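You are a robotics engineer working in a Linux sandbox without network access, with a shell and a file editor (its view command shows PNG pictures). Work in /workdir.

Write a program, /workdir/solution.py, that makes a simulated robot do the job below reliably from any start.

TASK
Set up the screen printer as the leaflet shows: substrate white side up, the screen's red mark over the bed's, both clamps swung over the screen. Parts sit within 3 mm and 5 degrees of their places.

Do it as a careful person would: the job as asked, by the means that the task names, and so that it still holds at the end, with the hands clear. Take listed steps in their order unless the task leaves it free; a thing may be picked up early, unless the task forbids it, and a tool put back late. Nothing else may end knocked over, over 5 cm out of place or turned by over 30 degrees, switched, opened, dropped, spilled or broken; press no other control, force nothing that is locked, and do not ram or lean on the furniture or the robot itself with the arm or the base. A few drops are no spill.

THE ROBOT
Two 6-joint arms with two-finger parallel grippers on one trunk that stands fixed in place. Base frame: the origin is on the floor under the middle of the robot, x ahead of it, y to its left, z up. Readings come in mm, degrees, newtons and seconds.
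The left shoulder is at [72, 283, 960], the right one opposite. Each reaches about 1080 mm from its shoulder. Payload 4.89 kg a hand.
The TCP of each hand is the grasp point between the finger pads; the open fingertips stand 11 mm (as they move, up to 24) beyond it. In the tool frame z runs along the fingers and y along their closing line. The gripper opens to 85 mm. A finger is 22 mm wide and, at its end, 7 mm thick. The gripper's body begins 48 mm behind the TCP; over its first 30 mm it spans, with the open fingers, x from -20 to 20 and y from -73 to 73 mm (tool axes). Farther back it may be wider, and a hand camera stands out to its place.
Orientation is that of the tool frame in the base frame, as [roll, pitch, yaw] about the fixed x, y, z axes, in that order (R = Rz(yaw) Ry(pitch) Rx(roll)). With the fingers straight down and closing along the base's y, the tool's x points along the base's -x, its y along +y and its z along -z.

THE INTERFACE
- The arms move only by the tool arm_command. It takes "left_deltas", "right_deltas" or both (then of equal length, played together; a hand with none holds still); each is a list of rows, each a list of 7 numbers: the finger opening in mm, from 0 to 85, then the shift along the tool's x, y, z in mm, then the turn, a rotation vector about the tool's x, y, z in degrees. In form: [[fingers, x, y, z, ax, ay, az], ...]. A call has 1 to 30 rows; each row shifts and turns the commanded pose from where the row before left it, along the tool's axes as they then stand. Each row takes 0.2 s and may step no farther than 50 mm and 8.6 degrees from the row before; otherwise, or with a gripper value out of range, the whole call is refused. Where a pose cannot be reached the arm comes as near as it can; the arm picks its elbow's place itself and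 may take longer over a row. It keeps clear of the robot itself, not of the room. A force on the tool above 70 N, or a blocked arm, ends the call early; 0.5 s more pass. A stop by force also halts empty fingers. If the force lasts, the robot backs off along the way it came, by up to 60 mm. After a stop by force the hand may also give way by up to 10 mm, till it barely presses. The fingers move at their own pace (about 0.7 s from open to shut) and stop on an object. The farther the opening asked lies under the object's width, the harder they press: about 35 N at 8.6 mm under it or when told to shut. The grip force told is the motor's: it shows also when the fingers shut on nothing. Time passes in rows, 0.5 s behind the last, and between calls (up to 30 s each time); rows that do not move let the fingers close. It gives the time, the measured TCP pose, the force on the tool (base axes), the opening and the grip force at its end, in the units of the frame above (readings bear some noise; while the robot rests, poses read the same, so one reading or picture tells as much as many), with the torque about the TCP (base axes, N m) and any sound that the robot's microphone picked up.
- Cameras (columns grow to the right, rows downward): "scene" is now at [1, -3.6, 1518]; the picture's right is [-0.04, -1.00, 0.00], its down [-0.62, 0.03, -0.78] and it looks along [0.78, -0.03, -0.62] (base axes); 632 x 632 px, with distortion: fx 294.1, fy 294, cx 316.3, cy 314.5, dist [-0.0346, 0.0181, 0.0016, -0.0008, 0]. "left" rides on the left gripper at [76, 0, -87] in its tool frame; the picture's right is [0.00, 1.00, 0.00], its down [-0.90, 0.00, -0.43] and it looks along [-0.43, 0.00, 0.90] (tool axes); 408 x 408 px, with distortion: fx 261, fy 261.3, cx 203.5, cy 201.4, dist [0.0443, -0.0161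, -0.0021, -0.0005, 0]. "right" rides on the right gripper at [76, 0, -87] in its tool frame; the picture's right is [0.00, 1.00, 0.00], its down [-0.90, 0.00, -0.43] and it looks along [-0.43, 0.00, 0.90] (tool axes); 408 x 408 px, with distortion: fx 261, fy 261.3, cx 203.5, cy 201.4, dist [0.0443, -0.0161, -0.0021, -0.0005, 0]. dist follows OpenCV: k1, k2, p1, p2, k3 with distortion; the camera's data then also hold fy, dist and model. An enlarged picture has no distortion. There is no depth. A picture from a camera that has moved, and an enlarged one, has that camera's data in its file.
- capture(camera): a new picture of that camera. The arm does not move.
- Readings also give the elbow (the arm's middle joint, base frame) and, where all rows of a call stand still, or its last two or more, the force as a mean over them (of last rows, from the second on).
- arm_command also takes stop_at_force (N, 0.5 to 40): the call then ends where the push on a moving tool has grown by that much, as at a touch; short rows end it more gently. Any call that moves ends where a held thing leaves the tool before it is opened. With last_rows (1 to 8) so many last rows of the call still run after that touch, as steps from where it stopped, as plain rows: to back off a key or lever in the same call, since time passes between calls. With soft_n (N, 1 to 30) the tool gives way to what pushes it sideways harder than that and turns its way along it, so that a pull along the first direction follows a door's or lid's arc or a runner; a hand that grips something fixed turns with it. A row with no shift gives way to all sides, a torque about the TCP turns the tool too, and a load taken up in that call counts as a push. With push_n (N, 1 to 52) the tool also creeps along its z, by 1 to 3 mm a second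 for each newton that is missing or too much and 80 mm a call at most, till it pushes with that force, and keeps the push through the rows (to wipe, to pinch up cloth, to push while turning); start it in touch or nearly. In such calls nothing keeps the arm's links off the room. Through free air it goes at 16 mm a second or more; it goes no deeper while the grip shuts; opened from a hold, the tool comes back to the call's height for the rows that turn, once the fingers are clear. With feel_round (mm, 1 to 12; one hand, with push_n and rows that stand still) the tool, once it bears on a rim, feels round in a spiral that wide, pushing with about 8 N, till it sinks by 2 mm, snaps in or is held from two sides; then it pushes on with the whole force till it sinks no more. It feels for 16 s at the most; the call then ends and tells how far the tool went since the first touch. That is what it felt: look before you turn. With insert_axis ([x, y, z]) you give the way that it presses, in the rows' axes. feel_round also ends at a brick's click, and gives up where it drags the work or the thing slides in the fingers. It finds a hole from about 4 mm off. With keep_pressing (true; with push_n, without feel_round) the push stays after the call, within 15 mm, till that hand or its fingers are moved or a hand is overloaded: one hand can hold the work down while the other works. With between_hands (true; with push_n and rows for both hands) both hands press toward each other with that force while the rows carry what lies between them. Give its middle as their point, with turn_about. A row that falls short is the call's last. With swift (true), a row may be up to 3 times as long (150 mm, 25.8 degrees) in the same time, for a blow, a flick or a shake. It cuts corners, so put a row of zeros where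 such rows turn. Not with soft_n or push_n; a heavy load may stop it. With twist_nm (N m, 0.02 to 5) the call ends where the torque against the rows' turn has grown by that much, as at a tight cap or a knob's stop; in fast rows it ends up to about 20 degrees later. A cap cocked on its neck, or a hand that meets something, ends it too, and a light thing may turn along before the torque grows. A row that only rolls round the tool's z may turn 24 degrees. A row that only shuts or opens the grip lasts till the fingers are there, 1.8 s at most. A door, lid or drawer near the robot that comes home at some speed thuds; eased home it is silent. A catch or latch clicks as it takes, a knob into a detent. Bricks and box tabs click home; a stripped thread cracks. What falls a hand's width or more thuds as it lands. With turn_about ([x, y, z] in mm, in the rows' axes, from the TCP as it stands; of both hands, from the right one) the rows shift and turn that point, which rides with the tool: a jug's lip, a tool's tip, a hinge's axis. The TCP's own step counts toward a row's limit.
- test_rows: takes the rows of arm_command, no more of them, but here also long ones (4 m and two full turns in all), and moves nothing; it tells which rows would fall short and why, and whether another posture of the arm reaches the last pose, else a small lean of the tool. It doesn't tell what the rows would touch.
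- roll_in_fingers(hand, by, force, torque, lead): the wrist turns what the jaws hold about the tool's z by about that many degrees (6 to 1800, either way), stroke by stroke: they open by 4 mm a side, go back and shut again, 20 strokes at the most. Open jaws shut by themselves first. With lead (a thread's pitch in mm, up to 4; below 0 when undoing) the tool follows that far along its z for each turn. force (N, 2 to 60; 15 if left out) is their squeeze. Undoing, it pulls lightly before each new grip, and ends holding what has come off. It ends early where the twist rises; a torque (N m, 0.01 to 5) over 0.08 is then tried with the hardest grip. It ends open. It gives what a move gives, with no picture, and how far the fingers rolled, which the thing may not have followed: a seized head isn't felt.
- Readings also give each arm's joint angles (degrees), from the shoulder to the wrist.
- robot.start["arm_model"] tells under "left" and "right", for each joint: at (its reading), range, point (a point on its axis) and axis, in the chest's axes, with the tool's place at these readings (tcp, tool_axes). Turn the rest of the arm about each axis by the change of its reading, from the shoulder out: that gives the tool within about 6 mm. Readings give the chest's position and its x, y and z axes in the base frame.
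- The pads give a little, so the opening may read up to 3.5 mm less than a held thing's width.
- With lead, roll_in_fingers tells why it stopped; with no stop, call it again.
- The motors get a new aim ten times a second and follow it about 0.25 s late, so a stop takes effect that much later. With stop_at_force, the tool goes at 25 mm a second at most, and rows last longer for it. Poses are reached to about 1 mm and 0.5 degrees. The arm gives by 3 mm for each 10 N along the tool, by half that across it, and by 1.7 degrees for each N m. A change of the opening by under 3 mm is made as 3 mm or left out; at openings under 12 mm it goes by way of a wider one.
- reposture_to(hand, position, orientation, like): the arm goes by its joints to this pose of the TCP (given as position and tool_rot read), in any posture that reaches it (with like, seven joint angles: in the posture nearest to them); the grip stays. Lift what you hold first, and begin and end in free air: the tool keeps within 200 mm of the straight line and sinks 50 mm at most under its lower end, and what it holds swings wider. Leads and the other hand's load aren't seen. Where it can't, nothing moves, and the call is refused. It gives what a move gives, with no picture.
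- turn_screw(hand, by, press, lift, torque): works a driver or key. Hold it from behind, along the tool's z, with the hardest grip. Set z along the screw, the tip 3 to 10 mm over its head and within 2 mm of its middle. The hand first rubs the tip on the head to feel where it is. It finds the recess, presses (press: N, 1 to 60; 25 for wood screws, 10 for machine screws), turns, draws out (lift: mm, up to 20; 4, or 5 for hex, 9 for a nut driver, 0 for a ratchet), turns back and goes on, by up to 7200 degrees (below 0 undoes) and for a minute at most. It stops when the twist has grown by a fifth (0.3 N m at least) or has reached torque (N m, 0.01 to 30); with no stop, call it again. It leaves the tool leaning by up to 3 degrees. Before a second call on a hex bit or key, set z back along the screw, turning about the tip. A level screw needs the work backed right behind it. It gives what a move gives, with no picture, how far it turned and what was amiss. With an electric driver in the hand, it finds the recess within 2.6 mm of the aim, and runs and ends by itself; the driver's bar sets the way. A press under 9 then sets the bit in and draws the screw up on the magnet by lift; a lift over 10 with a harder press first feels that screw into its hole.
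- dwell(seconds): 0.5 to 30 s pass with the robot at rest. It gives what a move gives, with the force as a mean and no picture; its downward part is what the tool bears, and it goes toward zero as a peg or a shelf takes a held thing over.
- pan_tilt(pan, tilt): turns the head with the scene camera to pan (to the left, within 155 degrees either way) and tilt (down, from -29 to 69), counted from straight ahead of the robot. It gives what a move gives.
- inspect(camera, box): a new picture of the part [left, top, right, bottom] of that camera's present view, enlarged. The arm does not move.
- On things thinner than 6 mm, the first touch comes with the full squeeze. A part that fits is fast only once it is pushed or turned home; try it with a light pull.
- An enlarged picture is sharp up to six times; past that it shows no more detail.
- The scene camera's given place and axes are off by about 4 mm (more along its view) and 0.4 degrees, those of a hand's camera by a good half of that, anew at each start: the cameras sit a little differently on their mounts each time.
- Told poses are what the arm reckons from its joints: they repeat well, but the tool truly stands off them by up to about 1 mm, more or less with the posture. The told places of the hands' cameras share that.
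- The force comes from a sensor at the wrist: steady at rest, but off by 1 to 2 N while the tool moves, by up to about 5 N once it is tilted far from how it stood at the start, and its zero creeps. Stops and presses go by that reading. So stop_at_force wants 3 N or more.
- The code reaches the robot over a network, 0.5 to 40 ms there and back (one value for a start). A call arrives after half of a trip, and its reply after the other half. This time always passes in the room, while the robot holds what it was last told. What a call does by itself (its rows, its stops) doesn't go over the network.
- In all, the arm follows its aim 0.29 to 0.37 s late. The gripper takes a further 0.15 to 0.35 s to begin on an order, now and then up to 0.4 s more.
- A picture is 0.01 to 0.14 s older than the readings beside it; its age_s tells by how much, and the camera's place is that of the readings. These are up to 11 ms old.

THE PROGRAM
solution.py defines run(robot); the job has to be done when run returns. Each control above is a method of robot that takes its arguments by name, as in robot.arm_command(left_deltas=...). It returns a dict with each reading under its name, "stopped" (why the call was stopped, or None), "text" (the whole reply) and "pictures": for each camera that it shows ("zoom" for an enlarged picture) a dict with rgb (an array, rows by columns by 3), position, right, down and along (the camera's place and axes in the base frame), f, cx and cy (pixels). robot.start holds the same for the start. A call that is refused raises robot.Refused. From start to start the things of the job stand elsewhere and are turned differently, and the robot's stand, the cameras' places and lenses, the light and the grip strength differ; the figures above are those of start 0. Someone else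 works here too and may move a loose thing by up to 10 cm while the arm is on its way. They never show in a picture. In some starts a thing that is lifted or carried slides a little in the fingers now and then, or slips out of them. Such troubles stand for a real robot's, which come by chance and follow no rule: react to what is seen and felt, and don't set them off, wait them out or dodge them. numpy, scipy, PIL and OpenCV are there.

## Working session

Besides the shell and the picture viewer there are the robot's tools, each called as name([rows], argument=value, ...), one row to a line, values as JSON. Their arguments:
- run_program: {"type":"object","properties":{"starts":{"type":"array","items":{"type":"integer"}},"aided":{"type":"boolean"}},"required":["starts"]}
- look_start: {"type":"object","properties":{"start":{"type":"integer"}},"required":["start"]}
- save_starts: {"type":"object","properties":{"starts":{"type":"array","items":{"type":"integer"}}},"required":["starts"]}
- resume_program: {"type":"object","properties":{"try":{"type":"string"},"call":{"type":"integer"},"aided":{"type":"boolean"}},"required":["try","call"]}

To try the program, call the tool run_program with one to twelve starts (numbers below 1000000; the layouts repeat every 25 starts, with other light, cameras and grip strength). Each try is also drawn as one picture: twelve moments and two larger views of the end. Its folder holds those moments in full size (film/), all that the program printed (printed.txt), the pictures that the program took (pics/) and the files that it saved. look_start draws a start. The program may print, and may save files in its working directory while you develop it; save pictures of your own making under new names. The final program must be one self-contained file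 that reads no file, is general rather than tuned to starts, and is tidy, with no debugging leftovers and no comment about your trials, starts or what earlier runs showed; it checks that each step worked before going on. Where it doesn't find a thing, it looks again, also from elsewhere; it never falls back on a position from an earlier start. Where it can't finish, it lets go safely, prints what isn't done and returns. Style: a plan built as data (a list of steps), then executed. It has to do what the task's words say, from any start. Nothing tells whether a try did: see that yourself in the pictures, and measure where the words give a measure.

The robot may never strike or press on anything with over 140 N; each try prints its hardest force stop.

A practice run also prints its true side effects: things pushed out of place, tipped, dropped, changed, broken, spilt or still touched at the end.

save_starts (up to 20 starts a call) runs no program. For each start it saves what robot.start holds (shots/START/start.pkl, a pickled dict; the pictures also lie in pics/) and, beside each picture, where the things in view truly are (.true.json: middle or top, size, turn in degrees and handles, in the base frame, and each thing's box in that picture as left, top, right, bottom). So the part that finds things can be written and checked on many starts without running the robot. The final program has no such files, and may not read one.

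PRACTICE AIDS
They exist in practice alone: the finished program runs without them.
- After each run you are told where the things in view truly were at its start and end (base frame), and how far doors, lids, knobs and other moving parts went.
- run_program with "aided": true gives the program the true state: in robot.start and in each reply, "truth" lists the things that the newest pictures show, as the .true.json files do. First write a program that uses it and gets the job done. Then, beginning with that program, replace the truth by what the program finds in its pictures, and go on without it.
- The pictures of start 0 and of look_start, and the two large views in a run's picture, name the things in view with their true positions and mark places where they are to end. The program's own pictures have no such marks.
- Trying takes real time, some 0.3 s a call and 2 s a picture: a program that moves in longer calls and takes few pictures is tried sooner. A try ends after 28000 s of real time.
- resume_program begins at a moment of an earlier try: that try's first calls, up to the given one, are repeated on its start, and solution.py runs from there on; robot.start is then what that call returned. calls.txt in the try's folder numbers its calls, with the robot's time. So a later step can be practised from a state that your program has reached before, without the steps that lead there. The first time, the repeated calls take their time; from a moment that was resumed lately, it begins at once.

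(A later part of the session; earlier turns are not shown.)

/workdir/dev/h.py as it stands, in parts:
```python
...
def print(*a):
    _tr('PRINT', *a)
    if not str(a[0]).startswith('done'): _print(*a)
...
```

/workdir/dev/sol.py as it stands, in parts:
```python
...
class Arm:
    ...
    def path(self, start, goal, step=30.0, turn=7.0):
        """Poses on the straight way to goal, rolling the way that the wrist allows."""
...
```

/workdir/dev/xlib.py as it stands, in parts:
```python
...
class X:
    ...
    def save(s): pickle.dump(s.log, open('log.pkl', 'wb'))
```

run_program(starts=[12,13,14,15,16,17,18,19,20,21,22,23])

```text
start 12: the program ran to its end; ended at 528 s after 287 calls; force stops 0; side effects: none; picture: runs/023_start12/film.png
truly, at the start (base frame, mm): vacuum nest middle [843.0, -102.0, 746.0], turned -6.0 degrees; blank substrate middle [613.0, 61.0, 745.0], turned 89.0 degrees; spacer middle [610.0, 137.0, 751.0], turned -170.0 degrees; spacer middle [606.0, 287.0, 751.0], turned -147.0 degrees; spacer middle [652.0, 294.0, 751.0], turned -9.0 degrees; spacer middle [642.0, 182.0, 751.0], turned 161.0 degrees; printing screen middle [783.0, 333.0, 747.0], turned 173.0 degrees; squeegee middle [741.0, -148.0, 756.0], turned 16.0 degrees; paste pot middle [925.0, -151.0, 758.0], turned -179.0 degrees; red probe middle [649.0, -284.0, 749.0], turned 0.0 degrees; red probe middle [649.0, -326.0, 749.0], turned 0.0 degrees; red probe middle [649.0, -368.0, 749.0], turned 0.0 degrees; right swing clamp middle [776.0, 8.0, 803.0], turned to 0.0 degrees (shut 0.0, open 90.0); red probe middle [649.0, -410.0, 749.0], turned 0.0 degrees; left swing clamp middle [776.0, 192.0, 803.0], turned to 0.0 degrees (shut 0.0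, open 90.0); probe board middle [830.0, -331.0, 751.0], turned 0.0 degrees
truly, at the end (base frame, mm): spacer middle [839.0, 38.0, 767.0], turned -161.0 degrees; spacer middle [839.0, 162.0, 767.0], turned -161.0 degrees; spacer middle [731.0, 162.0, 767.0], turned 7.0 degrees; spacer middle [731.0, 38.0, 767.0], turned 162.0 degrees; printing screen middle [785.0, 100.0, 785.0], turned -90.0 degrees; squeegee middle [879.0, 120.0, 772.0], turned -90.0 degrees; paste pot middle [872.0, 7.0, 774.0], turned 166.0 degrees; thumb nut middle [660.0, -472.0, 747.0], turned -90.0 degrees; needle guard middle [660.0, -560.0, 753.0], turned -90.0 degrees; red probe middle [649.0, -410.0, 749.0], turned 0.0 degrees; red probe middle [649.0, -368.0, 749.0], turned 0.0 degrees
truly, parts that move: right swing clamp turns from 0 (shut) to 90 (open) degrees: 0 at the start, 0 to 89.9 on the way, 89.9 at the end; left swing clamp turns from 0 (shut) to 90 (open) degrees: 0 at the start, 0 to 89.6 on the way, 89.6 at the end
done: printer found
done: parts looked over
done: nest in the bed's frame
done: substrate in the nest
done: spacer on pin 1
done: spacer on pin 2
done: spacer on pin 3
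done: spacer on pin 4
done: substrate in the nest, checked again
done: spacer on pin 1, checked again
done: spacer on pin 2, checked again
done: spacer on pin 3, checked again
done: spacer on pin 4, checked again
done: screen on the pins
done: left clamp over the screen
done: right clamp over the screen
done: squeegee in its slot
done: paste pot in its ring
done: left clamp over the screen, checked again
done: right clamp over the screen, checked again
done: squeegee in its slot, checked again
done: paste pot in its ring, checked again
done: hands clear

start 13: the program ran to its end; ended at 555 s after 288 calls; force stops 0; side effects: none; picture: runs/023_start13/film.png
truly, at the start (base frame, mm): vacuum nest middle [640.0, -119.0, 746.0], turned -54.0 degrees; blank substrate middle [674.0, -308.0, 745.0], turned -97.0 degrees; spacer middle [724.0, 132.0, 751.0], turned 140.0 degrees; spacer middle [933.0, -38.0, 751.0], turned 100.0 degrees; spacer middle [619.0, -41.0, 751.0], turned 61.0 degrees; spacer middle [941.0, 21.0, 751.0], turned -97.0 degrees; printing screen middle [853.0, 135.0, 747.0], turned 162.0 degrees; squeegee middle [884.0, -358.0, 756.0], turned 122.0 degrees; paste pot middle [607.0, -271.0, 758.0], turned -147.0 degrees; left swing clamp middle [776.0, -8.0, 803.0], turned to 0.0 degrees (shut 0.0, open 90.0); right swing clamp middle [775.0, -192.0, 803.0], turned to 0.0 degrees (shut 0.0, open 90.0); red probe middle [649.0, -484.0, 749.0], turned 0.0 degrees
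truly, at the end (base frame, mm): vacuum nest middle [785.0, -100.0, 762.0], turned 90.0 degrees; spacer middle [839.0, -38.0, 767.0], turned 124.0 degrees; spacer middle [731.0, -38.0, 767.0], turned 92.0 degrees; spacer middle [839.0, -162.0, 767.0], turned 47.0 degrees; spacer middle [731.0, -162.0, 767.0], turned -112.0 degrees; printing screen middle [784.0, -101.0, 785.0], turned -90.0 degrees; squeegee middle [879.0, -81.0, 772.0], turned 90.0 degrees; paste pot middle [872.0, -192.0, 774.0], turned -147.0 degrees; red probe middle [649.0, -526.0, 749.0], turned 0.0 degrees; red probe middle [649.0, -484.0, 749.0], turned 0.0 degrees; red probe middle [649.0, -568.0, 749.0], turned 0.0 degrees; red probe middle [648.0, -610.0, 749.0], turned 0.0 degrees; thumb nut middle [660.0, -672.0, 747.0], turned -90.0 degrees
truly, parts that move: left swing clamp turns from 0 (shut) to 90 (open) degrees: 0 at the start, 0 to 90 on the way, 90 at the end; right swing clamp turns from 0 (shut) to 90 (open) degrees: 0 at the start, 0 to 89.8 on the way, 89.8 at the end
done: printer found
done: parts looked over
done: nest in the bed's frame
done: substrate in the nest
done: spacer on pin 1
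done: spacer on pin 2
done: spacer on pin 3
done: spacer on pin 4
done: substrate in the nest, checked again
done: spacer on pin 1, checked again
done: spacer on pin 2, checked again
done: spacer on pin 3, checked again
done: spacer on pin 4, checked again
done: screen on the pins
done: left clamp over the screen
done: right clamp over the screen
done: squeegee in its slot
done: paste pot in its ring
done: left clamp over the screen, checked again
done: right clamp over the screen, checked again
done: squeegee in its slot, checked again
done: paste pot in its ring, checked again
done: hands clear

start 14: the program ran to its end; ended at 581 s after 297 calls; force stops 0; side effects: none; picture: runs/023_start14/film.png
truly, at the start (base frame, mm): vacuum nest middle [939.0, -286.0, 746.0], turned 59.0 degrees; blank substrate middle [992.0, -173.0, 745.0], turned 132.0 degrees; spacer middle [722.0, -4.0, 751.0], turned -13.0 degrees; spacer middle [663.0, -76.0, 751.0], turned -21.0 degrees; spacer middle [709.0, 66.0, 751.0], turned -8.0 degrees; spacer middle [720.0, -109.0, 751.0], turned -106.0 degrees; printing screen middle [846.0, 179.0, 747.0], turned 40.0 degrees; squeegee middle [704.0, -172.0, 756.0], turned -123.0 degrees; paste pot middle [781.0, -256.0, 758.0], turned 9.0 degrees; right swing clamp middle [826.0, -142.0, 803.0], turned to 0.0 degrees (shut 0.0, open 90.0); red probe middle [699.0, -434.0, 749.0], turned 0.0 degrees; red probe middle [699.0, -476.0, 749.0], turned 0.0 degrees; left swing clamp middle [826.0, 42.0, 803.0], turned to 0.0 degrees (shut 0.0, open 90.0); red probe middle [699.0, -518.0, 749.0], turned 0.0 degrees
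truly, at the end (base frame, mm): vacuum nest middle [835.0, -51.0, 762.0], turned 90.0 degrees; spacer middle [781.0, 11.0, 767.0], turned -13.0 degrees; spacer middle [889.0, 11.0, 767.0], turned -34.0 degrees; spacer middle [889.0, -113.0, 767.0], turned -23.0 degrees; spacer middle [781.0, -113.0, 767.0], turned 165.0 degrees; printing screen middle [835.0, -50.0, 785.0], turned -90.0 degrees; squeegee middle [929.0, -30.0, 772.0], turned -90.0 degrees; paste pot middle [923.0, -142.0, 774.0], turned 9.0 degrees
truly, parts that move: right swing clamp turns from 0 (shut) to 90 (open) degrees: 0 at the start, 0 to 89.6 on the way, 89.6 at the end; left swing clamp turns from 0 (shut) to 90 (open) degrees: 0 at the start, 0 to 89.5 on the way, 89.5 at the end
done: printer found
done: parts looked over
nest in the bed's frame: the vacuum nest is not where it was
done: nest in the bed's frame
done: substrate in the nest
done: spacer on pin 1
done: spacer on pin 2
done: spacer on pin 3
done: spacer on pin 4
done: substrate in the nest, checked again
done: spacer on pin 1, checked again
done: spacer on pin 2, checked again
done: spacer on pin 3, checked again
done: spacer on pin 4, checked again
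done: screen on the pins
done: left clamp over the screen
done: right clamp over the screen
done: squeegee in its slot
done: paste pot in its ring
done: left clamp over the screen, checked again
done: right clamp over the screen, checked again
done: squeegee in its slot, checked again
done: paste pot in its ring, checked again
done: hands clear

start 15: the program ran to its end; ended at 621 s after 330 calls; force stops 0; side effects: none; picture: runs/023_start15/film.png
truly, at the start (base frame, mm): vacuum nest middle [795.0, -152.0, 746.0], turned 121.0 degrees; blank substrate middle [669.0, -196.0, 745.0], turned -2.0 degrees; spacer middle [588.0, 53.0, 751.0], turned 55.0 degrees; spacer middle [582.0, -15.0, 751.0], turned -137.0 degrees; spacer middle [563.0, 303.0, 751.0], turned 149.0 degrees; spacer middle [541.0, 53.0, 751.0], turned 70.0 degrees; printing screen middle [691.0, 291.0, 747.0], turned -12.0 degrees; squeegee middle [597.0, -130.0, 756.0], turned 31.0 degrees; paste pot middle [635.0, -4.0, 758.0], turned 98.0 degrees; right swing clamp middle [726.0, -42.0, 803.0], turned to 0.0 degrees (shut 0.0, open 90.0); red probe middle [599.0, -334.0, 749.0], turned 0.0 degrees; red probe middle [599.0, -376.0, 749.0], turned 0.0 degrees; red probe middle [599.0, -418.0, 749.0], turned 0.0 degrees; left swing clamp middle [726.0, 142.0, 803.0], turned to 0.0 degrees (shut 0.0, open 90.0); probe board middle [780.0, -381.0, 751.0], turned 0.0 degrees; red probe middle [599.0, -460.0, 749.0], turned 0.0 degrees
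truly, at the end (base frame, mm): spacer middle [789.0, -12.0, 767.0], turned 40.0 degrees; spacer middle [789.0, 111.0, 767.0], turned 131.0 degrees; printing screen middle [735.0, 50.0, 785.0], turned -90.0 degrees; squeegee middle [829.0, 70.0, 772.0], turned -90.0 degrees; paste pot middle [823.0, -43.0, 774.0], turned 83.0 degrees; thumb nut middle [610.0, -522.0, 747.0], turned -90.0 degrees; red probe middle [599.0, -460.0, 749.0], turned 0.0 degrees; red probe middle [599.0, -418.0, 749.0], turned 0.0 degrees; needle guard middle [610.0, -610.0, 753.0], turned -90.0 degrees; red probe middle [599.0, -376.0, 749.0], turned 0.0 degrees; red probe middle [599.0, -334.0, 749.0], turned 0.0 degrees
truly, parts that move: right swing clamp turns from 0 (shut) to 90 (open) degrees: 0 at the start, 0 to 89.7 on the way, 89.7 at the end; left swing clamp turns from 0 (shut) to 90 (open) degrees: 0 at the start, 0 to 89.8 on the way, 89.8 at the end
done: printer found
done: parts looked over
done: nest in the bed's frame
done: substrate in the nest
done: spacer on pin 1
done: spacer on pin 2
done: spacer on pin 3
spacer on pin 4: stopped in row 5 (left hand): the held thing left the tool; the commanded pose is now the measured one
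done: spacer on pin 4
done: substrate in the nest, checked again
done: spacer on pin 1, checked again
done: spacer on pin 2, checked again
done: spacer on pin 3, checked again
done: spacer on pin 4, checked again
done: screen on the pins
done: left clamp over the screen
done: right clamp over the screen
done: squeegee in its slot
done: paste pot in its ring
done: left clamp over the screen, checked again
done: right clamp over the screen, checked again
done: squeegee in its slot, checked again
done: paste pot in its ring, checked again
done: hands clear

start 16: the program ran to its end; ended at 564 s after 294 calls; force stops 0; side effects: none; picture: runs/023_start16/film.png
truly, at the start (base frame, mm): vacuum nest middle [735.0, -13.0, 746.0], turned 45.0 degrees; blank substrate middle [722.0, -157.0, 745.0], turned -18.0 degrees; spacer middle [870.0, 283.0, 751.0], turned 64.0 degrees; spacer middle [847.0, 238.0, 751.0], turned 105.0 degrees; spacer middle [796.0, 292.0, 751.0], turned 55.0 degrees; spacer middle [864.0, 320.0, 751.0], turned 10.0 degrees; printing screen middle [966.0, 277.0, 747.0], turned -89.0 degrees; squeegee middle [734.0, 76.0, 756.0], turned 9.0 degrees; paste pot middle [854.0, -152.0, 758.0], turned -61.0 degrees; red probe middle [749.0, -334.0, 749.0], turned 0.0 degrees; red probe middle [749.0, -376.0, 749.0], turned 0.0 degrees; red probe middle [749.0, -418.0, 749.0], turned 0.0 degrees; left swing clamp middle [876.0, 142.0, 803.0], turned to 0.0 degrees (shut 0.0, open 90.0); right swing clamp middle [876.0, -42.0, 803.0], turned to 0.0 degrees (shut 0.0, open 90.0); red probe middle [749.0, -460.0, 749.0], turned 0.0 degrees; thumb nut middle [760.0, -522.0, 747.0], turned -90.0 degrees
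truly, at the end (base frame, mm): vacuum nest middle [885.0, 50.0, 762.0], turned -90.0 degrees; spacer middle [831.0, -12.0, 767.0], turned 36.0 degrees; spacer middle [939.0, -12.0, 767.0], turned 153.0 degrees; spacer middle [939.0, 112.0, 767.0], turned 40.0 degrees; spacer middle [831.0, 111.0, 767.0], turned 69.0 degrees; printing screen middle [884.0, 49.0, 785.0], turned -90.0 degrees; squeegee middle [979.0, 70.0, 772.0], turned 90.0 degrees; paste pot middle [972.0, -42.0, 774.0], turned -76.0 degrees
truly, parts that move: left swing clamp turns from 0 (shut) to 90 (open) degrees: 0 at the start, 0 to 89.8 on the way, 89.8 at the end; right swing clamp turns from 0 (shut) to 90 (open) degrees: 0 at the start, 0 to 90 on the way, 90 at the end
done: printer found
done: parts looked over
done: nest in the bed's frame
done: substrate in the nest
done: spacer on pin 1
done: spacer on pin 2
done: spacer on pin 3
done: spacer on pin 4
done: substrate in the nest, checked again
done: spacer on pin 1, checked again
done: spacer on pin 2, checked again
done: spacer on pin 3, checked again
done: spacer on pin 4, checked again
done: screen on the pins
done: left clamp over the screen
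done: right clamp over the screen
done: squeegee in its slot
done: paste pot in its ring
done: left clamp over the screen, checked again
done: right clamp over the screen, checked again
done: squeegee in its slot, checked again
done: paste pot in its ring, checked again
done: hands clear

start 17: the program ran to its end; ended at 571 s after 292 calls; force stops 0; side effects: none; picture: runs/023_start17/film.png
truly, at the start (base frame, mm): vacuum nest middle [865.0, -190.0, 746.0], turned 25.0 degrees; blank substrate middle [743.0, -200.0, 745.0], turned 89.0 degrees; spacer middle [751.0, 133.0, 751.0], turned 98.0 degrees; spacer middle [613.0, 76.0, 751.0], turned -115.0 degrees; spacer middle [667.0, 84.0, 751.0], turned -96.0 degrees; spacer middle [916.0, 60.0, 751.0], turned -70.0 degrees; printing screen middle [723.0, 237.0, 747.0], turned -92.0 degrees; squeegee middle [919.0, -281.0, 756.0], turned 178.0 degrees; paste pot middle [632.0, -247.0, 758.0], turned -77.0 degrees; red probe middle [649.0, -384.0, 749.0], turned 0.0 degrees; red probe middle [649.0, -426.0, 749.0], turned 0.0 degrees; red probe middle [649.0, -468.0, 749.0], turned 0.0 degrees; right swing clamp middle [776.0, -92.0, 803.0], turned to 0.0 degrees (shut 0.0, open 90.0); left swing clamp middle [776.0, 92.0, 803.0], turned to 0.0 degrees (shut 0.0, open 90.0); red probe middle [649.0, -510.0, 749.0], turned 0.0 degrees; thumb nut middle [660.0, -572.0, 747.0], turned -90.0 degrees
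truly, at the end (base frame, mm): vacuum nest middle [785.0, 0.0, 762.0], turned 90.0 degrees; spacer middle [730.0, 62.0, 767.0], turned -153.0 degrees; spacer middle [839.0, -63.0, 767.0], turned -129.0 degrees; spacer middle [839.0, 62.0, 767.0], turned -94.0 degrees; spacer middle [731.0, -62.0, 767.0], turned -46.0 degrees; printing screen middle [784.0, 0.0, 785.0], turned -90.0 degrees; squeegee middle [879.0, 20.0, 772.0], turned -90.0 degrees; paste pot middle [873.0, -92.0, 774.0], turned -77.0 degrees; red probe middle [649.0, -510.0, 749.0], turned 0.0 degrees; red probe middle [649.0, -468.0, 749.0], turned 0.0 degrees; thumb nut middle [660.0, -572.0, 747.0], turned -90.0 degrees; red probe middle [649.0, -426.0, 749.0], turned 0.0 degrees; red probe middle [649.0, -384.0, 749.0], turned 0.0 degrees; needle guard middle [660.0, -660.0, 753.0], turned -90.0 degrees
truly, parts that move: right swing clamp turns from 0 (shut) to 90 (open) degrees: 0 at the start, 0 to 89.6 on the way, 89.6 at the end; left swing clamp turns from 0 (shut) to 90 (open) degrees: 0 at the start, 0 to 89.8 on the way, 89.8 at the end
done: printer found
done: parts looked over
done: nest in the bed's frame
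done: substrate in the nest
done: spacer on pin 1
done: spacer on pin 2
done: spacer on pin 3
done: spacer on pin 4
done: substrate in the nest, checked again
done: spacer on pin 1, checked again
done: spacer on pin 2, checked again
done: spacer on pin 3, checked again
done: spacer on pin 4, checked again
done: screen on the pins
done: left clamp over the screen
done: right clamp over the screen
done: squeegee in its slot
done: paste pot in its ring
done: left clamp over the screen, checked again
done: right clamp over the screen, checked again
done: squeegee in its slot, checked again
done: paste pot in its ring, checked again
done: hands clear

start 18: the program ran to its end; ended at 541 s after 290 calls; force stops 0; side effects: none; picture: runs/023_start18/film.png
truly, at the start (base frame, mm): vacuum nest middle [620.0, -274.0, 746.0], turned 32.0 degrees; blank substrate middle [870.0, -186.0, 745.0], turned -74.0 degrees; spacer middle [624.0, 93.0, 751.0], turned -34.0 degrees; spacer middle [663.0, -70.0, 751.0], turned -15.0 degrees; spacer middle [657.0, 205.0, 751.0], turned 49.0 degrees; spacer middle [661.0, 91.0, 751.0], turned 166.0 degrees; printing screen middle [872.0, 223.0, 747.0], turned 99.0 degrees; squeegee middle [784.0, -189.0, 756.0], turned 69.0 degrees; paste pot middle [820.0, -286.0, 758.0], turned -16.0 degrees; left swing clamp middle [776.0, 92.0, 803.0], turned to 0.0 degrees (shut 0.0, open 90.0); right swing clamp middle [776.0, -92.0, 803.0], turned to 0.0 degrees (shut 0.0, open 90.0); red probe middle [649.0, -384.0, 749.0], turned 0.0 degrees; red probe middle [649.0, -426.0, 749.0], turned 0.0 degrees
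truly, at the end (base frame, mm): blank substrate middle [785.0, 0.0, 771.0], turned -89.0 degrees; spacer middle [731.0, 62.0, 767.0], turned -35.0 degrees; spacer middle [839.0, 62.0, 767.0], turned 0.0 degrees; spacer middle [731.0, -62.0, 767.0], turned 36.0 degrees; spacer middle [839.0, -62.0, 767.0], turned 152.0 degrees; printing screen middle [786.0, 0.0, 785.0], turned -90.0 degrees; squeegee middle [879.0, 20.0, 772.0], turned -90.0 degrees; paste pot middle [873.0, -93.0, 774.0], turned -16.0 degrees; red probe middle [649.0, -510.0, 749.0], turned 0.0 degrees; red probe middle [649.0, -468.0, 749.0], turned 0.0 degrees; thumb nut middle [660.0, -572.0, 747.0], turned -90.0 degrees; red probe middle [649.0, -426.0, 749.0], turned 0.0 degrees; red probe middle [649.0, -384.0, 749.0], turned 0.0 degrees; needle guard middle [660.0, -660.0, 753.0], turned -90.0 degrees
truly, parts that move: left swing clamp turns from 0 (shut) to 90 (open) degrees: 0 at the start, 0 to 89.9 on the way, 89.9 at the end; right swing clamp turns from 0 (shut) to 90 (open) degrees: 0 at the start, 0 to 89.5 on the way, 89.5 at the end
done: printer found
done: parts looked over
done: nest in the bed's frame
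done: substrate in the nest
done: spacer on pin 1
done: spacer on pin 2
done: spacer on pin 3
done: spacer on pin 4
done: substrate in the nest, checked again
done: spacer on pin 1, checked again
done: spacer on pin 2, checked again
done: spacer on pin 3, checked again
done: spacer on pin 4, checked again
done: screen on the pins
done: left clamp over the screen
done: right clamp over the screen
done: squeegee in its slot
done: paste pot in its ring
done: left clamp over the screen, checked again
done: right clamp over the screen, checked again
done: squeegee in its slot, checked again
done: paste pot in its ring, checked again
done: hands clear

start 19: the program ran to its end; ended at 547 s after 288 calls; force stops 0; side effects: none; picture: runs/023_start19/film.png
truly, at the start (base frame, mm): vacuum nest middle [711.0, -113.0, 746.0], turned -98.0 degrees; blank substrate middle [703.0, -221.0, 745.0], turned -129.0 degrees; spacer middle [724.0, 305.0, 751.0], turned -28.0 degrees; spacer middle [694.0, 1.0, 751.0], turned -168.0 degrees; spacer middle [714.0, 106.0, 751.0], turned -179.0 degrees; spacer middle [641.0, 89.0, 751.0], turned 18.0 degrees; printing screen middle [910.0, 222.0, 747.0], turned -91.0 degrees; squeegee middle [825.0, -203.0, 756.0], turned -51.0 degrees; paste pot middle [912.0, -242.0, 758.0], turned 0.0 degrees; right swing clamp middle [826.0, -92.0, 803.0], turned to 0.0 degrees (shut 0.0, open 90.0); left swing clamp middle [826.0, 92.0, 803.0], turned to 0.0 degrees (shut 0.0, open 90.0); red probe middle [699.0, -384.0, 749.0], turned 0.0 degrees
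truly, at the end (base frame, mm): vacuum nest middle [835.0, -1.0, 762.0], turned -90.0 degrees; spacer middle [781.0, 62.0, 767.0], turned -20.0 degrees; spacer middle [781.0, -63.0, 767.0], turned 147.0 degrees; spacer middle [889.0, 61.0, 767.0], turned -174.0 degrees; spacer middle [889.0, -62.0, 767.0], turned 3.0 degrees; printing screen middle [835.0, 0.0, 785.0], turned -89.0 degrees; squeegee middle [929.0, 20.0, 772.0], turned -90.0 degrees; paste pot middle [922.0, -92.0, 774.0], turned 0.0 degrees
truly, parts that move: right swing clamp turns from 0 (shut) to 90 (open) degrees: 0 at the start, 0 to 89.5 on the way, 89.5 at the end; left swing clamp turns from 0 (shut) to 90 (open) degrees: 0 at the start, 0 to 89.6 on the way, 89.6 at the end
done: printer found
done: parts looked over
done: nest in the bed's frame
done: substrate in the nest
done: spacer on pin 1
done: spacer on pin 2
done: spacer on pin 3
done: spacer on pin 4
done: substrate in the nest, checked again
done: spacer on pin 1, checked again
done: spacer on pin 2, checked again
done: spacer on pin 3, checked again
done: spacer on pin 4, checked again
done: screen on the pins
done: left clamp over the screen
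done: right clamp over the screen
done: squeegee in its slot
done: paste pot in its ring
done: left clamp over the screen, checked again
done: right clamp over the screen, checked again
done: squeegee in its slot, checked again
done: paste pot in its ring, checked again
done: hands clear

start 20: the program ran to its end; ended at 545 s after 292 calls; force stops 0; side effects: none; picture: runs/023_start20/film.png
truly, at the start (base frame, mm): vacuum nest middle [805.0, -250.0, 746.0], turned -121.0 degrees; blank substrate middle [895.0, -164.0, 745.0], turned -167.0 degrees; spacer middle [637.0, 190.0, 751.0], turned 63.0 degrees; spacer middle [599.0, -72.0, 751.0], turned 161.0 degrees; spacer middle [578.0, -10.0, 751.0], turned 108.0 degrees; spacer middle [597.0, 166.0, 751.0], turned -48.0 degrees; printing screen middle [771.0, 231.0, 747.0], turned 80.0 degrees; squeegee middle [642.0, -293.0, 756.0], turned 18.0 degrees; paste pot middle [571.0, -197.0, 758.0], turned 84.0 degrees; right swing clamp middle [726.0, -92.0, 803.0], turned to 0.0 degrees (shut 0.0, open 90.0); left swing clamp middle [726.0, 92.0, 803.0], turned to 0.0 degrees (shut 0.0, open 90.0); red probe middle [599.0, -384.0, 749.0], turned 0.0 degrees; red probe middle [599.0, -426.0, 749.0], turned 0.0 degrees; red probe middle [599.0, -468.0, 749.0], turned 0.0 degrees
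truly, at the end (base frame, mm): spacer middle [680.0, -62.0, 767.0], turned 46.0 degrees; spacer middle [789.0, -63.0, 767.0], turned 160.0 degrees; spacer middle [681.0, 62.0, 767.0], turned -64.0 degrees; printing screen middle [734.0, 0.0, 785.0], turned -90.0 degrees; squeegee middle [829.0, 19.0, 772.0], turned 90.0 degrees; paste pot middle [823.0, -93.0, 774.0], turned 68.0 degrees; red probe middle [599.0, -510.0, 749.0], turned 0.0 degrees; red probe middle [599.0, -468.0, 749.0], turned 0.0 degrees; thumb nut middle [610.0, -572.0, 747.0], turned -90.0 degrees; red probe middle [599.0, -426.0, 749.0], turned 0.0 degrees; red probe middle [599.0, -384.0, 749.0], turned 0.0 degrees; needle guard middle [610.0, -660.0, 753.0], turned -90.0 degrees
truly, parts that move: right swing clamp turns from 0 (shut) to 90 (open) degrees: 0 at the start, 0 to 89.9 on the way, 89.9 at the end; left swing clamp turns from 0 (shut) to 90 (open) degrees: 0 at the start, 0 to 89.7 on the way, 89.7 at the end
done: printer found
done: parts looked over
done: nest in the bed's frame
done: substrate in the nest
done: spacer on pin 1
done: spacer on pin 2
done: spacer on pin 3
done: spacer on pin 4
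done: substrate in the nest, checked again
done: spacer on pin 1, checked again
done: spacer on pin 2, checked again
done: spacer on pin 3, checked again
done: spacer on pin 4, checked again
done: screen on the pins
done: left clamp over the screen
done: right clamp over the screen
done: squeegee in its slot
done: paste pot in its ring
done: left clamp over the screen, checked again
done: right clamp over the screen, checked again
done: squeegee in its slot, checked again
done: paste pot in its ring, checked again
done: hands clear

start 21: the program ran to its end; ended at 634 s after 318 calls; force stops 0; side effects: none; picture: runs/023_start21/film.png
truly, at the start (base frame, mm): vacuum nest middle [878.0, -177.0, 746.0], turned -148.0 degrees; blank substrate middle [679.0, 26.0, 745.0], turned 88.0 degrees; spacer middle [738.0, 88.0, 751.0], turned -54.0 degrees; spacer middle [837.0, 250.0, 751.0], turned -108.0 degrees; spacer middle [698.0, 188.0, 751.0], turned 153.0 degrees; spacer middle [1024.0, 16.0, 751.0], turned -84.0 degrees; printing screen middle [951.0, 280.0, 747.0], turned -12.0 degrees; squeegee middle [731.0, -49.0, 756.0], turned 100.0 degrees; paste pot middle [692.0, -149.0, 758.0], turned 13.0 degrees; left swing clamp middle [826.0, 142.0, 803.0], turned to 0.0 degrees (shut 0.0, open 90.0); red probe middle [699.0, -334.0, 749.0], turned 0.0 degrees; red probe middle [699.0, -376.0, 749.0], turned 0.0 degrees; right swing clamp middle [826.0, -42.0, 803.0], turned to 0.0 degrees (shut 0.0, open 90.0); red probe middle [699.0, -418.0, 749.0], turned 0.0 degrees; red probe middle [699.0, -460.0, 749.0], turned 0.0 degrees
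truly, at the end (base frame, mm): spacer middle [781.0, 111.0, 767.0], turned -39.0 degrees; spacer middle [889.0, 112.0, 767.0], turned -122.0 degrees; spacer middle [890.0, -13.0, 767.0], turned 153.0 degrees; printing screen middle [836.0, 50.0, 785.0], turned -90.0 degrees; squeegee middle [929.0, 70.0, 772.0], turned 90.0 degrees; paste pot middle [922.0, -42.0, 774.0], turned -3.0 degrees
truly, parts that move: left swing clamp turns from 0 (shut) to 90 (open) degrees: 0 at the start, 0 to 89.8 on the way, 89.8 at the end; right swing clamp turns from 0 (shut) to 90 (open) degrees: 0 at the start, 0 to 89.3 on the way, 89.3 at the end
done: printer found
done: parts looked over
nest in the bed's frame: stopped in row 6 (right hand): the held thing left the tool; the commanded pose is now the measured one
done: nest in the bed's frame
done: substrate in the nest
done: spacer on pin 1
done: spacer on pin 2
done: spacer on pin 3
done: spacer on pin 4
done: substrate in the nest, checked again
done: spacer on pin 1, checked again
done: spacer on pin 2, checked again
done: spacer on pin 3, checked again
done: spacer on pin 4, checked again
done: screen on the pins
done: left clamp over the screen
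done: right clamp over the screen
squeegee in its slot: stopped in row 6 (left hand): the held thing left the tool; the commanded pose is now the measured one
done: squeegee in its slot
done: paste pot in its ring
done: left clamp over the screen, checked again
done: right clamp over the screen, checked again
done: squeegee in its slot, checked again
done: paste pot in its ring, checked again
done: hands clear

start 22: the program ran to its end; ended at 571 s after 298 calls; force stops 0; side effects: none; picture: runs/023_start22/film.png
truly, at the start (base frame, mm): vacuum nest middle [685.0, -110.0, 746.0], turned 2.0 degrees; blank substrate middle [743.0, -327.0, 745.0], turned -171.0 degrees; spacer middle [709.0, 152.0, 751.0], turned -72.0 degrees; spacer middle [695.0, 96.0, 751.0], turned 55.0 degrees; spacer middle [657.0, 144.0, 751.0], turned 19.0 degrees; spacer middle [972.0, 123.0, 751.0], turned 62.0 degrees; printing screen middle [850.0, 183.0, 747.0], turned 178.0 degrees; squeegee middle [691.0, 18.0, 756.0], turned 155.0 degrees; paste pot middle [700.0, -222.0, 758.0], turned 8.0 degrees; right swing clamp middle [826.0, -142.0, 803.0], turned to 0.0 degrees (shut 0.0, open 90.0); red probe middle [699.0, -434.0, 749.0], turned 0.0 degrees; red probe middle [699.0, -476.0, 749.0], turned 0.0 degrees; red probe middle [699.0, -518.0, 749.0], turned 0.0 degrees; red probe middle [699.0, -560.0, 749.0], turned 0.0 degrees; probe board middle [880.0, -481.0, 751.0], turned 0.0 degrees; left swing clamp middle [826.0, 42.0, 803.0], turned to 0.0 degrees (shut 0.0, open 90.0)
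truly, at the end (base frame, mm): spacer middle [889.0, -113.0, 767.0], turned -88.0 degrees; spacer middle [888.0, 12.0, 767.0], turned 41.0 degrees; spacer middle [781.0, 11.0, 767.0], turned 15.0 degrees; spacer middle [781.0, -113.0, 767.0], turned 44.0 degrees; printing screen middle [835.0, -50.0, 785.0], turned -90.0 degrees; squeegee middle [929.0, -30.0, 772.0], turned 90.0 degrees; paste pot middle [923.0, -142.0, 774.0], turned 9.0 degrees
truly, parts that move: right swing clamp turns from 0 (shut) to 90 (open) degrees: 0 at the start, 0 to 89.6 on the way, 89.6 at the end; left swing clamp turns from 0 (shut) to 90 (open) degrees: 0 at the start, 0 to 89.8 on the way, 89.8 at the end
done: printer found
done: parts looked over
done: nest in the bed's frame
done: substrate in the nest
done: spacer on pin 1
done: spacer on pin 2
done: spacer on pin 3
done: spacer on pin 4
done: substrate in the nest, checked again
done: spacer on pin 1, checked again
done: spacer on pin 2, checked again
done: spacer on pin 3, checked again
done: spacer on pin 4, checked again
screen on the pins: the screen is not where it was
done: screen on the pins
done: left clamp over the screen
done: right clamp over the screen
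done: squeegee in its slot
done: paste pot in its ring
done: left clamp over the screen, checked again
done: right clamp over the screen, checked again
done: squeegee in its slot, checked again
done: paste pot in its ring, checked again
done: hands clear

start 23: the program ran to its end; ended at 612 s after 308 calls; force stops 0; side effects: none; picture: runs/023_start23/film.png
truly, at the start (base frame, mm): vacuum nest middle [856.0, -336.0, 746.0], turned -16.0 degrees; blank substrate middle [692.0, -219.0, 745.0], turned -141.0 degrees; spacer middle [765.0, 98.0, 751.0], turned -30.0 degrees; spacer middle [979.0, 34.0, 751.0], turned -45.0 degrees; spacer middle [928.0, -248.0, 751.0], turned 29.0 degrees; spacer middle [659.0, 70.0, 751.0], turned 142.0 degrees; printing screen middle [897.0, 149.0, 747.0], turned -169.0 degrees; squeegee middle [745.0, -328.0, 756.0], turned 99.0 degrees; paste pot middle [682.0, -126.0, 758.0], turned 116.0 degrees; left swing clamp middle [826.0, -8.0, 803.0], turned to 0.0 degrees (shut 0.0, open 90.0); right swing clamp middle [826.0, -192.0, 803.0], turned to 0.0 degrees (shut 0.0, open 90.0); red probe middle [699.0, -484.0, 749.0], turned 0.0 degrees; red probe middle [699.0, -526.0, 749.0], turned 0.0 degrees
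truly, at the end (base frame, mm): spacer middle [889.0, -162.0, 767.0], turned -45.0 degrees; spacer middle [781.0, -162.0, 767.0], turned -62.0 degrees; spacer middle [781.0, -38.0, 767.0], turned -31.0 degrees; spacer middle [889.0, -38.0, 767.0], turned 110.0 degrees; printing screen middle [836.0, -101.0, 785.0], turned -90.0 degrees; squeegee middle [929.0, -80.0, 772.0], turned 90.0 degrees; paste pot middle [924.0, -192.0, 774.0], turned 101.0 degrees
truly, parts that move: left swing clamp turns from 0 (shut) to 90 (open) degrees: 0 at the start, 0 to 89.5 on the way, 89.5 at the end; right swing clamp turns from 0 (shut) to 90 (open) degrees: 0 at the start, 0 to 90 on the way, 90 at the end
done: printer found
done: parts looked over
nest in the bed's frame: stopped in row 7 (right hand): the held thing left the tool; the commanded pose is now the measured one
done: nest in the bed's frame
done: substrate in the nest
done: spacer on pin 1
done: spacer on pin 2
done: spacer on pin 3
done: spacer on pin 4
done: substrate in the nest, checked again
done: spacer on pin 1, checked again
done: spacer on pin 2, checked again
done: spacer on pin 3, checked again
done: spacer on pin 4, checked again
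done: screen on the pins
done: left clamp over the screen
done: right clamp over the screen
done: squeegee in its slot
done: paste pot in its ring
done: left clamp over the screen, checked again
done: right clamp over the screen, checked again
done: squeegee in its slot, checked again
done: paste pot in its ring, checked again
done: hands clear
```

```bash
cd /workdir && ls runs/023_start12 runs/023_start12/film; ls runs/023_start12/pics | wc -l; ls runs/023_start12/pics | tail -6; grep -n inspect runs/023_start12/calls.txt | tail -3 | cut -c1-200; cat runs/023_start12/pics/$(ls runs/023_start12/pics | grep json | tail -1) | cut -c1-600
```

```text
runs/023_start12:
calls.txt
film
film.png
pics
printed.txt
solution.py

runs/023_start12/film:
00_0s.png
01_19s.png
02_45s.png
03_68s.png
04_112s.png
05_146s.png
06_189s.png
07_238s.png
08_297s.png
09_352s.png
10_440s.png
11_528s.png
188
322_zoom.json
322_zoom.png
323_zoom.json
323_zoom.png
324_zoom.json
324_zoom.png
282:282 521.4 s inspect
283:283 521.6 s inspect
284:284 522.0 s inspect
{"position": [720.5, -30.2, 993.8], "right": [-0.5102, 0.8601, -0.0069], "down": [0.775, 0.4632, 0.4299], "along": [0.373, 0.214, -0.9029], "f": 1272.0, "cx": 414.9, "cy": 11.5, "age_s": 0.036}
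```

```bash
cd /workdir; wc -l solution.py; ls runs | tail -20; ls runs/023_start15; ls runs/023_start15/pics | tail -30; cat runs/023_start15/printed.txt
```

```text
1661 solution.py
022_start104
022_start105
022_start106
022_start107
022_start108
022_start109
022_start110
022_start111
023_start12
023_start13
023_start14
023_start15
023_start16
023_start17
023_start18
023_start19
023_start20
023_start21
023_start22
023_start23
calls.txt
film
film.png
pics
printed.txt
solution.py
325_zoom.json
325_zoom.png
335_zoom.json
335_zoom.png
337_zoom.json
337_zoom.png
338_zoom.json
338_zoom.png
339_zoom.json
339_zoom.png
341_zoom.json
341_zoom.png
343_zoom.json
343_zoom.png
352_zoom.json
352_zoom.png
360_zoom.json
360_zoom.png
361_zoom.json
361_zoom.png
363_zoom.json
363_zoom.png
364_zoom.json
364_zoom.png
366_zoom.json
366_zoom.png
367_zoom.json
367_zoom.png
368_zoom.json
368_zoom.png
done: printer found
done: parts looked over
done: nest in the bed's frame
done: substrate in the nest
done: spacer on pin 1
done: spacer on pin 2
done: spacer on pin 3
spacer on pin 4: stopped in row 5 (left hand): the held thing left the tool; the commanded pose is now the measured one
done: spacer on pin 4
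done: substrate in the nest, checked again
done: spacer on pin 1, checked again
done: spacer on pin 2, checked again
done: spacer on pin 3, checked again
done: spacer on pin 4, checked again
done: screen on the pins
done: left clamp over the screen
done: right clamp over the screen
done: squeegee in its slot
done: paste pot in its ring
done: left clamp over the screen, checked again
done: right clamp over the screen, checked again
done: squeegee in its slot, checked again
done: paste pot in its ring, checked again
done: hands clear
```

```bash
cd /workdir; cat runs/023_start15/calls.txt | cut -c1-140 | awk 'NR>230 && NR<330'; cmp solution.py runs/023_start15/solution.py && echo same
```

```text
231 449.0 s arm_command
232 450.4 s arm_command
233 453.1 s arm_command
234 456.3 s arm_command
235 458.5 s arm_command
236 458.6 s inspect
237 460.2 s arm_command
238 461.4 s arm_command
239 462.4 s arm_command
240 465.8 s arm_command
241 467.2 s arm_command
242 469.1 s arm_command
243 470.5 s arm_command
244 470.5 s inspect
245 474.9 s arm_command
246 474.9 s inspect
247 479.2 s arm_command
248 479.2 s inspect
249 480.7 s arm_command
250 482.9 s arm_command
251 484.1 s arm_command
252 485.8 s arm_command
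253 491.8 s arm_command
254 493.2 s arm_command
255 495.0 s arm_command
256 496.4 s arm_command
257 496.4 s inspect
258 500.3 s arm_command
259 500.3 s inspect
260 504.6 s arm_command
261 504.6 s inspect
262 506.2 s arm_command
263 508.4 s arm_command
264 509.6 s arm_command
265 511.0 s arm_command
266 517.0 s arm_command
267 518.5 s arm_command
268 520.3 s arm_command
269 521.7 s arm_command
270 521.7 s inspect
271 526.2 s arm_command
272 526.3 s inspect
273 526.3 s inspect
274 526.4 s inspect
275 531.1 s arm_command
276 531.1 s inspect
277 535.1 s arm_command
278 535.1 s inspect
279 536.8 s arm_command
280 539.6 s arm_command
281 540.9 s arm_command
282 542.5 s arm_command
283 545.0 s arm_command
284 549.5 s arm_command
285 552.7 s arm_command
286 552.7 s inspect
287 554.4 s arm_command
288 555.4 s arm_command
289 556.4 s arm_command
290 558.3 s arm_command
291 565.4 s arm_command
292 566.8 s arm_command
293 568.6 s arm_command
294 570.0 s arm_command
295 570.1 s inspect
296 574.7 s arm_command
297 574.7 s inspect
298 574.7 s inspect
299 574.8 s inspect
300 579.1 s arm_command
301 579.1 s inspect
302 583.2 s arm_command
303 583.2 s inspect
304 584.5 s arm_command
305 586.9 s arm_command
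306 588.1 s arm_command
307 590.3 s arm_command
308 592.8 s arm_command
309 595.2 s arm_command
310 598.5 s arm_command
311 598.5 s inspect
312 600.1 s arm_command
313 601.1 s arm_command
314 602.1 s arm_command
315 604.5 s arm_command
316 605.9 s arm_command
317 607.7 s arm_command
318 609.1 s arm_command
319 609.1 s inspect
320 609.2 s inspect
321 611.7 s arm_command
322 611.7 s inspect
323 612.1 s inspect
324 614.1 s arm_command
325 614.2 s inspect
326 614.5 s inspect
327 615.1 s inspect
328 616.2 s arm_command
329 617.2 s arm_command
same
```

View /workdir/runs/023_start15/film.png

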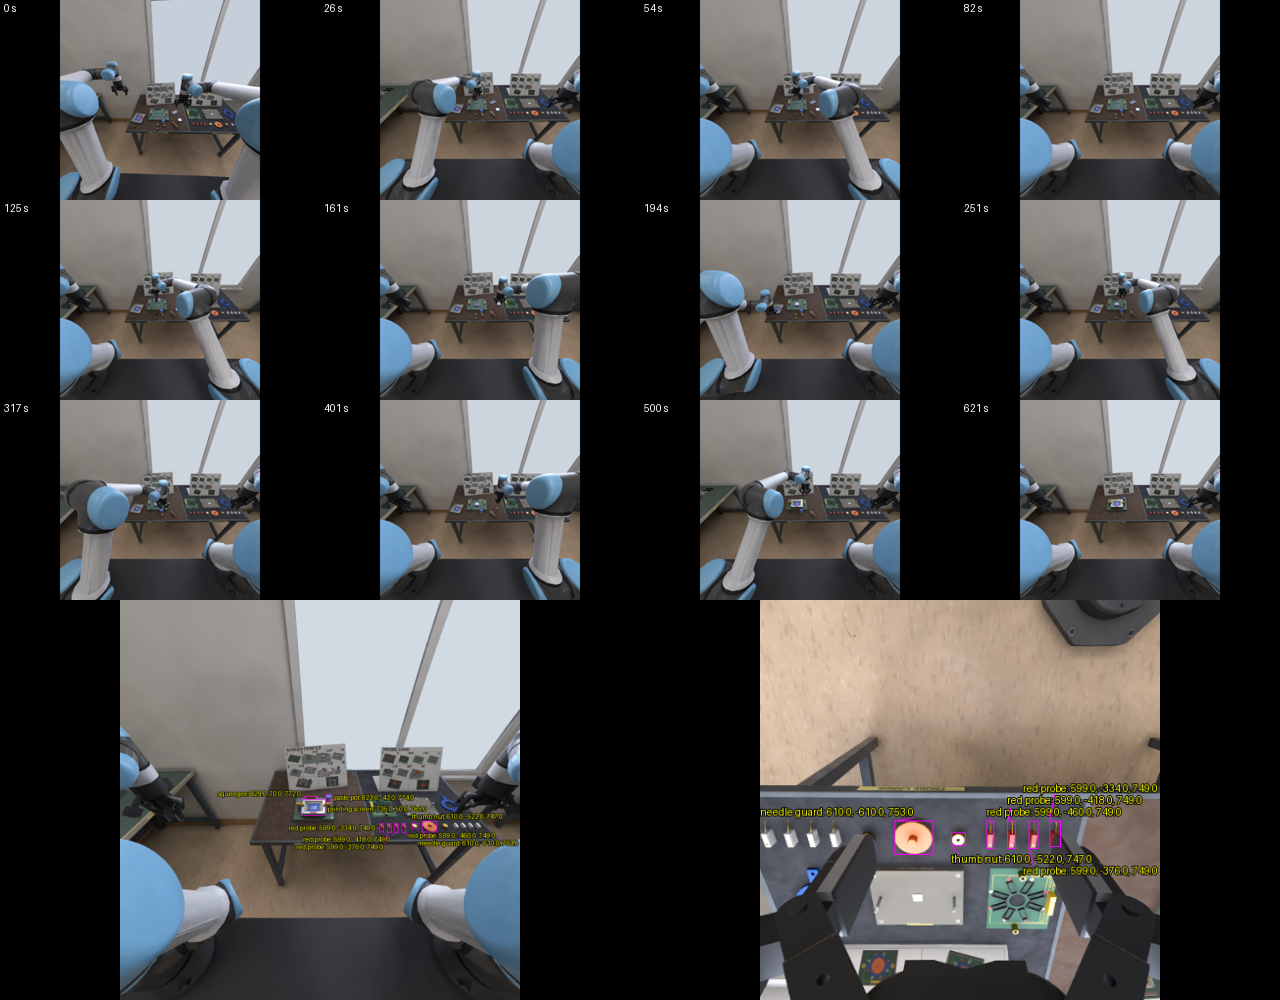

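```bash
cd /workdir; for s in 12 13 14 15 16 17 18 19 20 21 22 23; do echo -n "$s: "; awk '{print $1, $4}' runs/023_start$s/calls.txt | python3 -c "
import sys
L=[l.split() for l in sys.stdin if l.strip()]
runs=[];cur=[]
for l in L:
    if len(l)>1 and l[1]=='inspect': cur.append(l[0])
    else:
        if len(cur)>=2: runs.append(cur)
        cur=[]
if cur: runs.append(cur)
print([ (r[0],len(r)) for r in runs])
"; done; ls runs/023_start15/pics/*.png | xargs -n1 basename | tr '\n' ' '; head -5 runs/023_start15/calls.txt; cat runs/023_start15/pics/368_zoom.json
```

```text
12: [('30', 6), ('57', 3), ('81', 3), ('105', 3), ('128', 3), ('151', 3), ('173', 6), ('180', 3), ('230', 3), ('254', 3), ('276', 2), ('279', 2), ('282', 3)]
13: [('30', 6), ('57', 3), ('81', 3), ('105', 3), ('128', 3), ('151', 3), ('172', 6), ('179', 3), ('230', 3), ('255', 3), ('277', 2), ('280', 2), ('283', 3)]
14: [('30', 6), ('43', 3), ('67', 3), ('91', 3), ('114', 3), ('137', 3), ('160', 3), ('181', 6), ('188', 3), ('239', 3), ('263', 3), ('286', 2), ('289', 2), ('292', 3)]
15: [('30', 6), ('57', 3), ('81', 3), ('105', 3), ('128', 3), ('151', 3), ('166', 3), ('194', 3), ('215', 6), ('222', 3), ('272', 3), ('297', 3), ('319', 2), ('322', 2), ('325', 3)]
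16: [('31', 6), ('58', 3), ('82', 3), ('106', 3), ('130', 3), ('154', 3), ('176', 4), ('181', 2), ('184', 2), ('187', 3), ('237', 3), ('261', 3), ('283', 2), ('286', 2), ('289', 3)]
17: [('30', 3), ('36', 3), ('60', 3), ('84', 3), ('108', 3), ('132', 3), ('156', 3), ('177', 6), ('184', 3), ('235', 3), ('259', 3), ('281', 2), ('284', 2), ('287', 3)]
18: [('30', 6), ('57', 3), ('81', 3), ('104', 3), ('127', 3), ('150', 3), ('171', 4), ('176', 2), ('179', 2), ('182', 3), ('233', 3), ('257', 3), ('279', 2), ('282', 2), ('285', 3)]
19: [('30', 6), ('57', 3), ('81', 3), ('105', 3), ('128', 3), ('151', 3), ('173', 6), ('180', 3), ('231', 3), ('255', 3), ('277', 2), ('280', 2), ('283', 3)]
20: [('30', 6), ('57', 3), ('81', 3), ('104', 3), ('128', 3), ('151', 3), ('172', 4), ('177', 2), ('180', 2), ('183', 3), ('234', 3), ('259', 3), ('281', 2), ('284', 2), ('287', 3)]
21: [('30', 6), ('48', 3), ('72', 3), ('96', 3), ('119', 3), ('142', 3), ('165', 3), ('186', 5), ('192', 2), ('195', 3), ('245', 3), ('260', 3), ('285', 3), ('307', 2), ('310', 2), ('313', 3)]
22: [('30', 6), ('57', 3), ('81', 3), ('105', 3), ('129', 3), ('152', 3), ('173', 6), ('180', 3), ('190', 3), ('241', 3), ('265', 3), ('287', 2), ('290', 2), ('293', 3)]
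23: [('31', 6), ('49', 3), ('73', 3), ('97', 3), ('122', 3), ('146', 3), ('169', 3), ('190', 3), ('194', 4), ('201', 3), ('251', 3), ('275', 3), ('297', 2), ('300', 2), ('303', 3)]
000_left.png 000_right.png 000_scene.png 002_scene.png 006_zoom.png 009_zoom.png 011_zoom.png 014_zoom.png 025_zoom.png 028_zoom.png 031_zoom.png 041_zoom.png 042_zoom.png 043_zoom.png 045_zoom.png 046_zoom.png 047_zoom.png 049_zoom.png 052_zoom.png 062_zoom.png 071_zoom.png 074_zoom.png 075_zoom.png 076_zoom.png 078_zoom.png 081_zoom.png 090_zoom.png 099_zoom.png 102_zoom.png 103_zoom.png 104_zoom.png 106_zoom.png 109_zoom.png 118_zoom.png 127_zoom.png 129_zoom.png 130_zoom.png 131_zoom.png 134_zoom.png 136_zoom.png 144_zoom.png 153_zoom.png 155_zoom.png 156_zoom.png 157_zoom.png 159_zoom.png 162_zoom.png 169_zoom.png 178_zoom.png 180_zoom.png 181_zoom.png 182_zoom.png 185_zoom.png 187_zoom.png 197_zoom.png 198_zoom.png 199_zoom.png 201_zoom.png 203_zoom.png 205_zoom.png 207_zoom.png 210_zoom.png 212_zoom.png 227_zoom.png 228_zoom.png 229_zoom.png 232_zoom.png 234_zoom.png 241_zoom.png 250_zoom.png 251_zoom.png 252_zoom.png 253_zoom.png 254_zoom.png 255_zoom.png 257_zoom.png 258_zoom.png 259_zoom.png 261_zoom.png 263_zoom.png 272_zoom.png 280_zoom.png 283_zoom.png 285_zoom.png 294_zoom.png 297_zoom.png 299_zoom.png 308_zoom.png 310_zoom.png 311_zoom.png 312_zoom.png 315_zoom.png 317_zoom.png 325_zoom.png 335_zoom.png 337_zoom.png 338_zoom.png 339_zoom.png 341_zoom.png 343_zoom.png 352_zoom.png 360_zoom.png 361_zoom.png 363_zoom.png 364_zoom.png 366_zoom.png 367_zoom.png 368_zoom.png 1 1.1 s pan_tilt
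2 1.1 s capture
3 3.8 s arm_command
4 6.8 s arm_command
5 6.8 s inspect
{"position": [669.4, -78.5, 993.8], "right": [-0.4877, 0.873, -0.0065], "down": [0.7865, 0.4425, 0.4307], "along": [0.3789, 0.2049, -0.9024], "f": 1304.2, "cx": 405.3, "cy": -3.3, "age_s": 0.121}
```

```bash
cd /workdir; mkdir -p dev/check; cat > dev/check/mont.py <<'E'
import glob,os,json,re
from PIL import Image, ImageDraw
import numpy as np
def zooms(s):
    return sorted(glob.glob(f'runs/023_start{s}/pics/*_zoom.png'))
def inspect_calls(s):
    out=[]
    for l in open(f'runs/023_start{s}/calls.txt'):
        w=l.split()
        if w and w[-1]=='inspect': out.append(int(w[0]))
    return out
first={12:173,13:172,14:181,15:215,16:176,17:177,18:171,19:173,20:172,21:186,22:173,23:190}
for name,starts in (('a',range(12,16)),('b',range(16,20)),('c',range(20,24))):
    T=250
    im=Image.new('RGB',(6*T,4*T))
    for r,s in enumerate(starts):
        z=zooms(s); c=inspect_calls(s)
        assert len(z)==len(c),(s,len(z),len(c))
        i=c.index(first[s])
        pick=z[i+1:i+6] if s!=23 else z[i+2:i+7]
        pick=pick+[z[-4]]
        for k,p in enumerate(pick):
            t=Image.open(p).convert('RGB').resize((T,T),Image.LANCZOS)
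            ImageDraw.Draw(t).text((3,3),f'{s} {os.path.basename(p)[:3]}',fill=(255,255,0))
            im.paste(t,(k*T,r*T))
    im.save(f'dev/check/m_{name}.png')
E
python3 dev/check/mont.py
```

```text
(no output)
```

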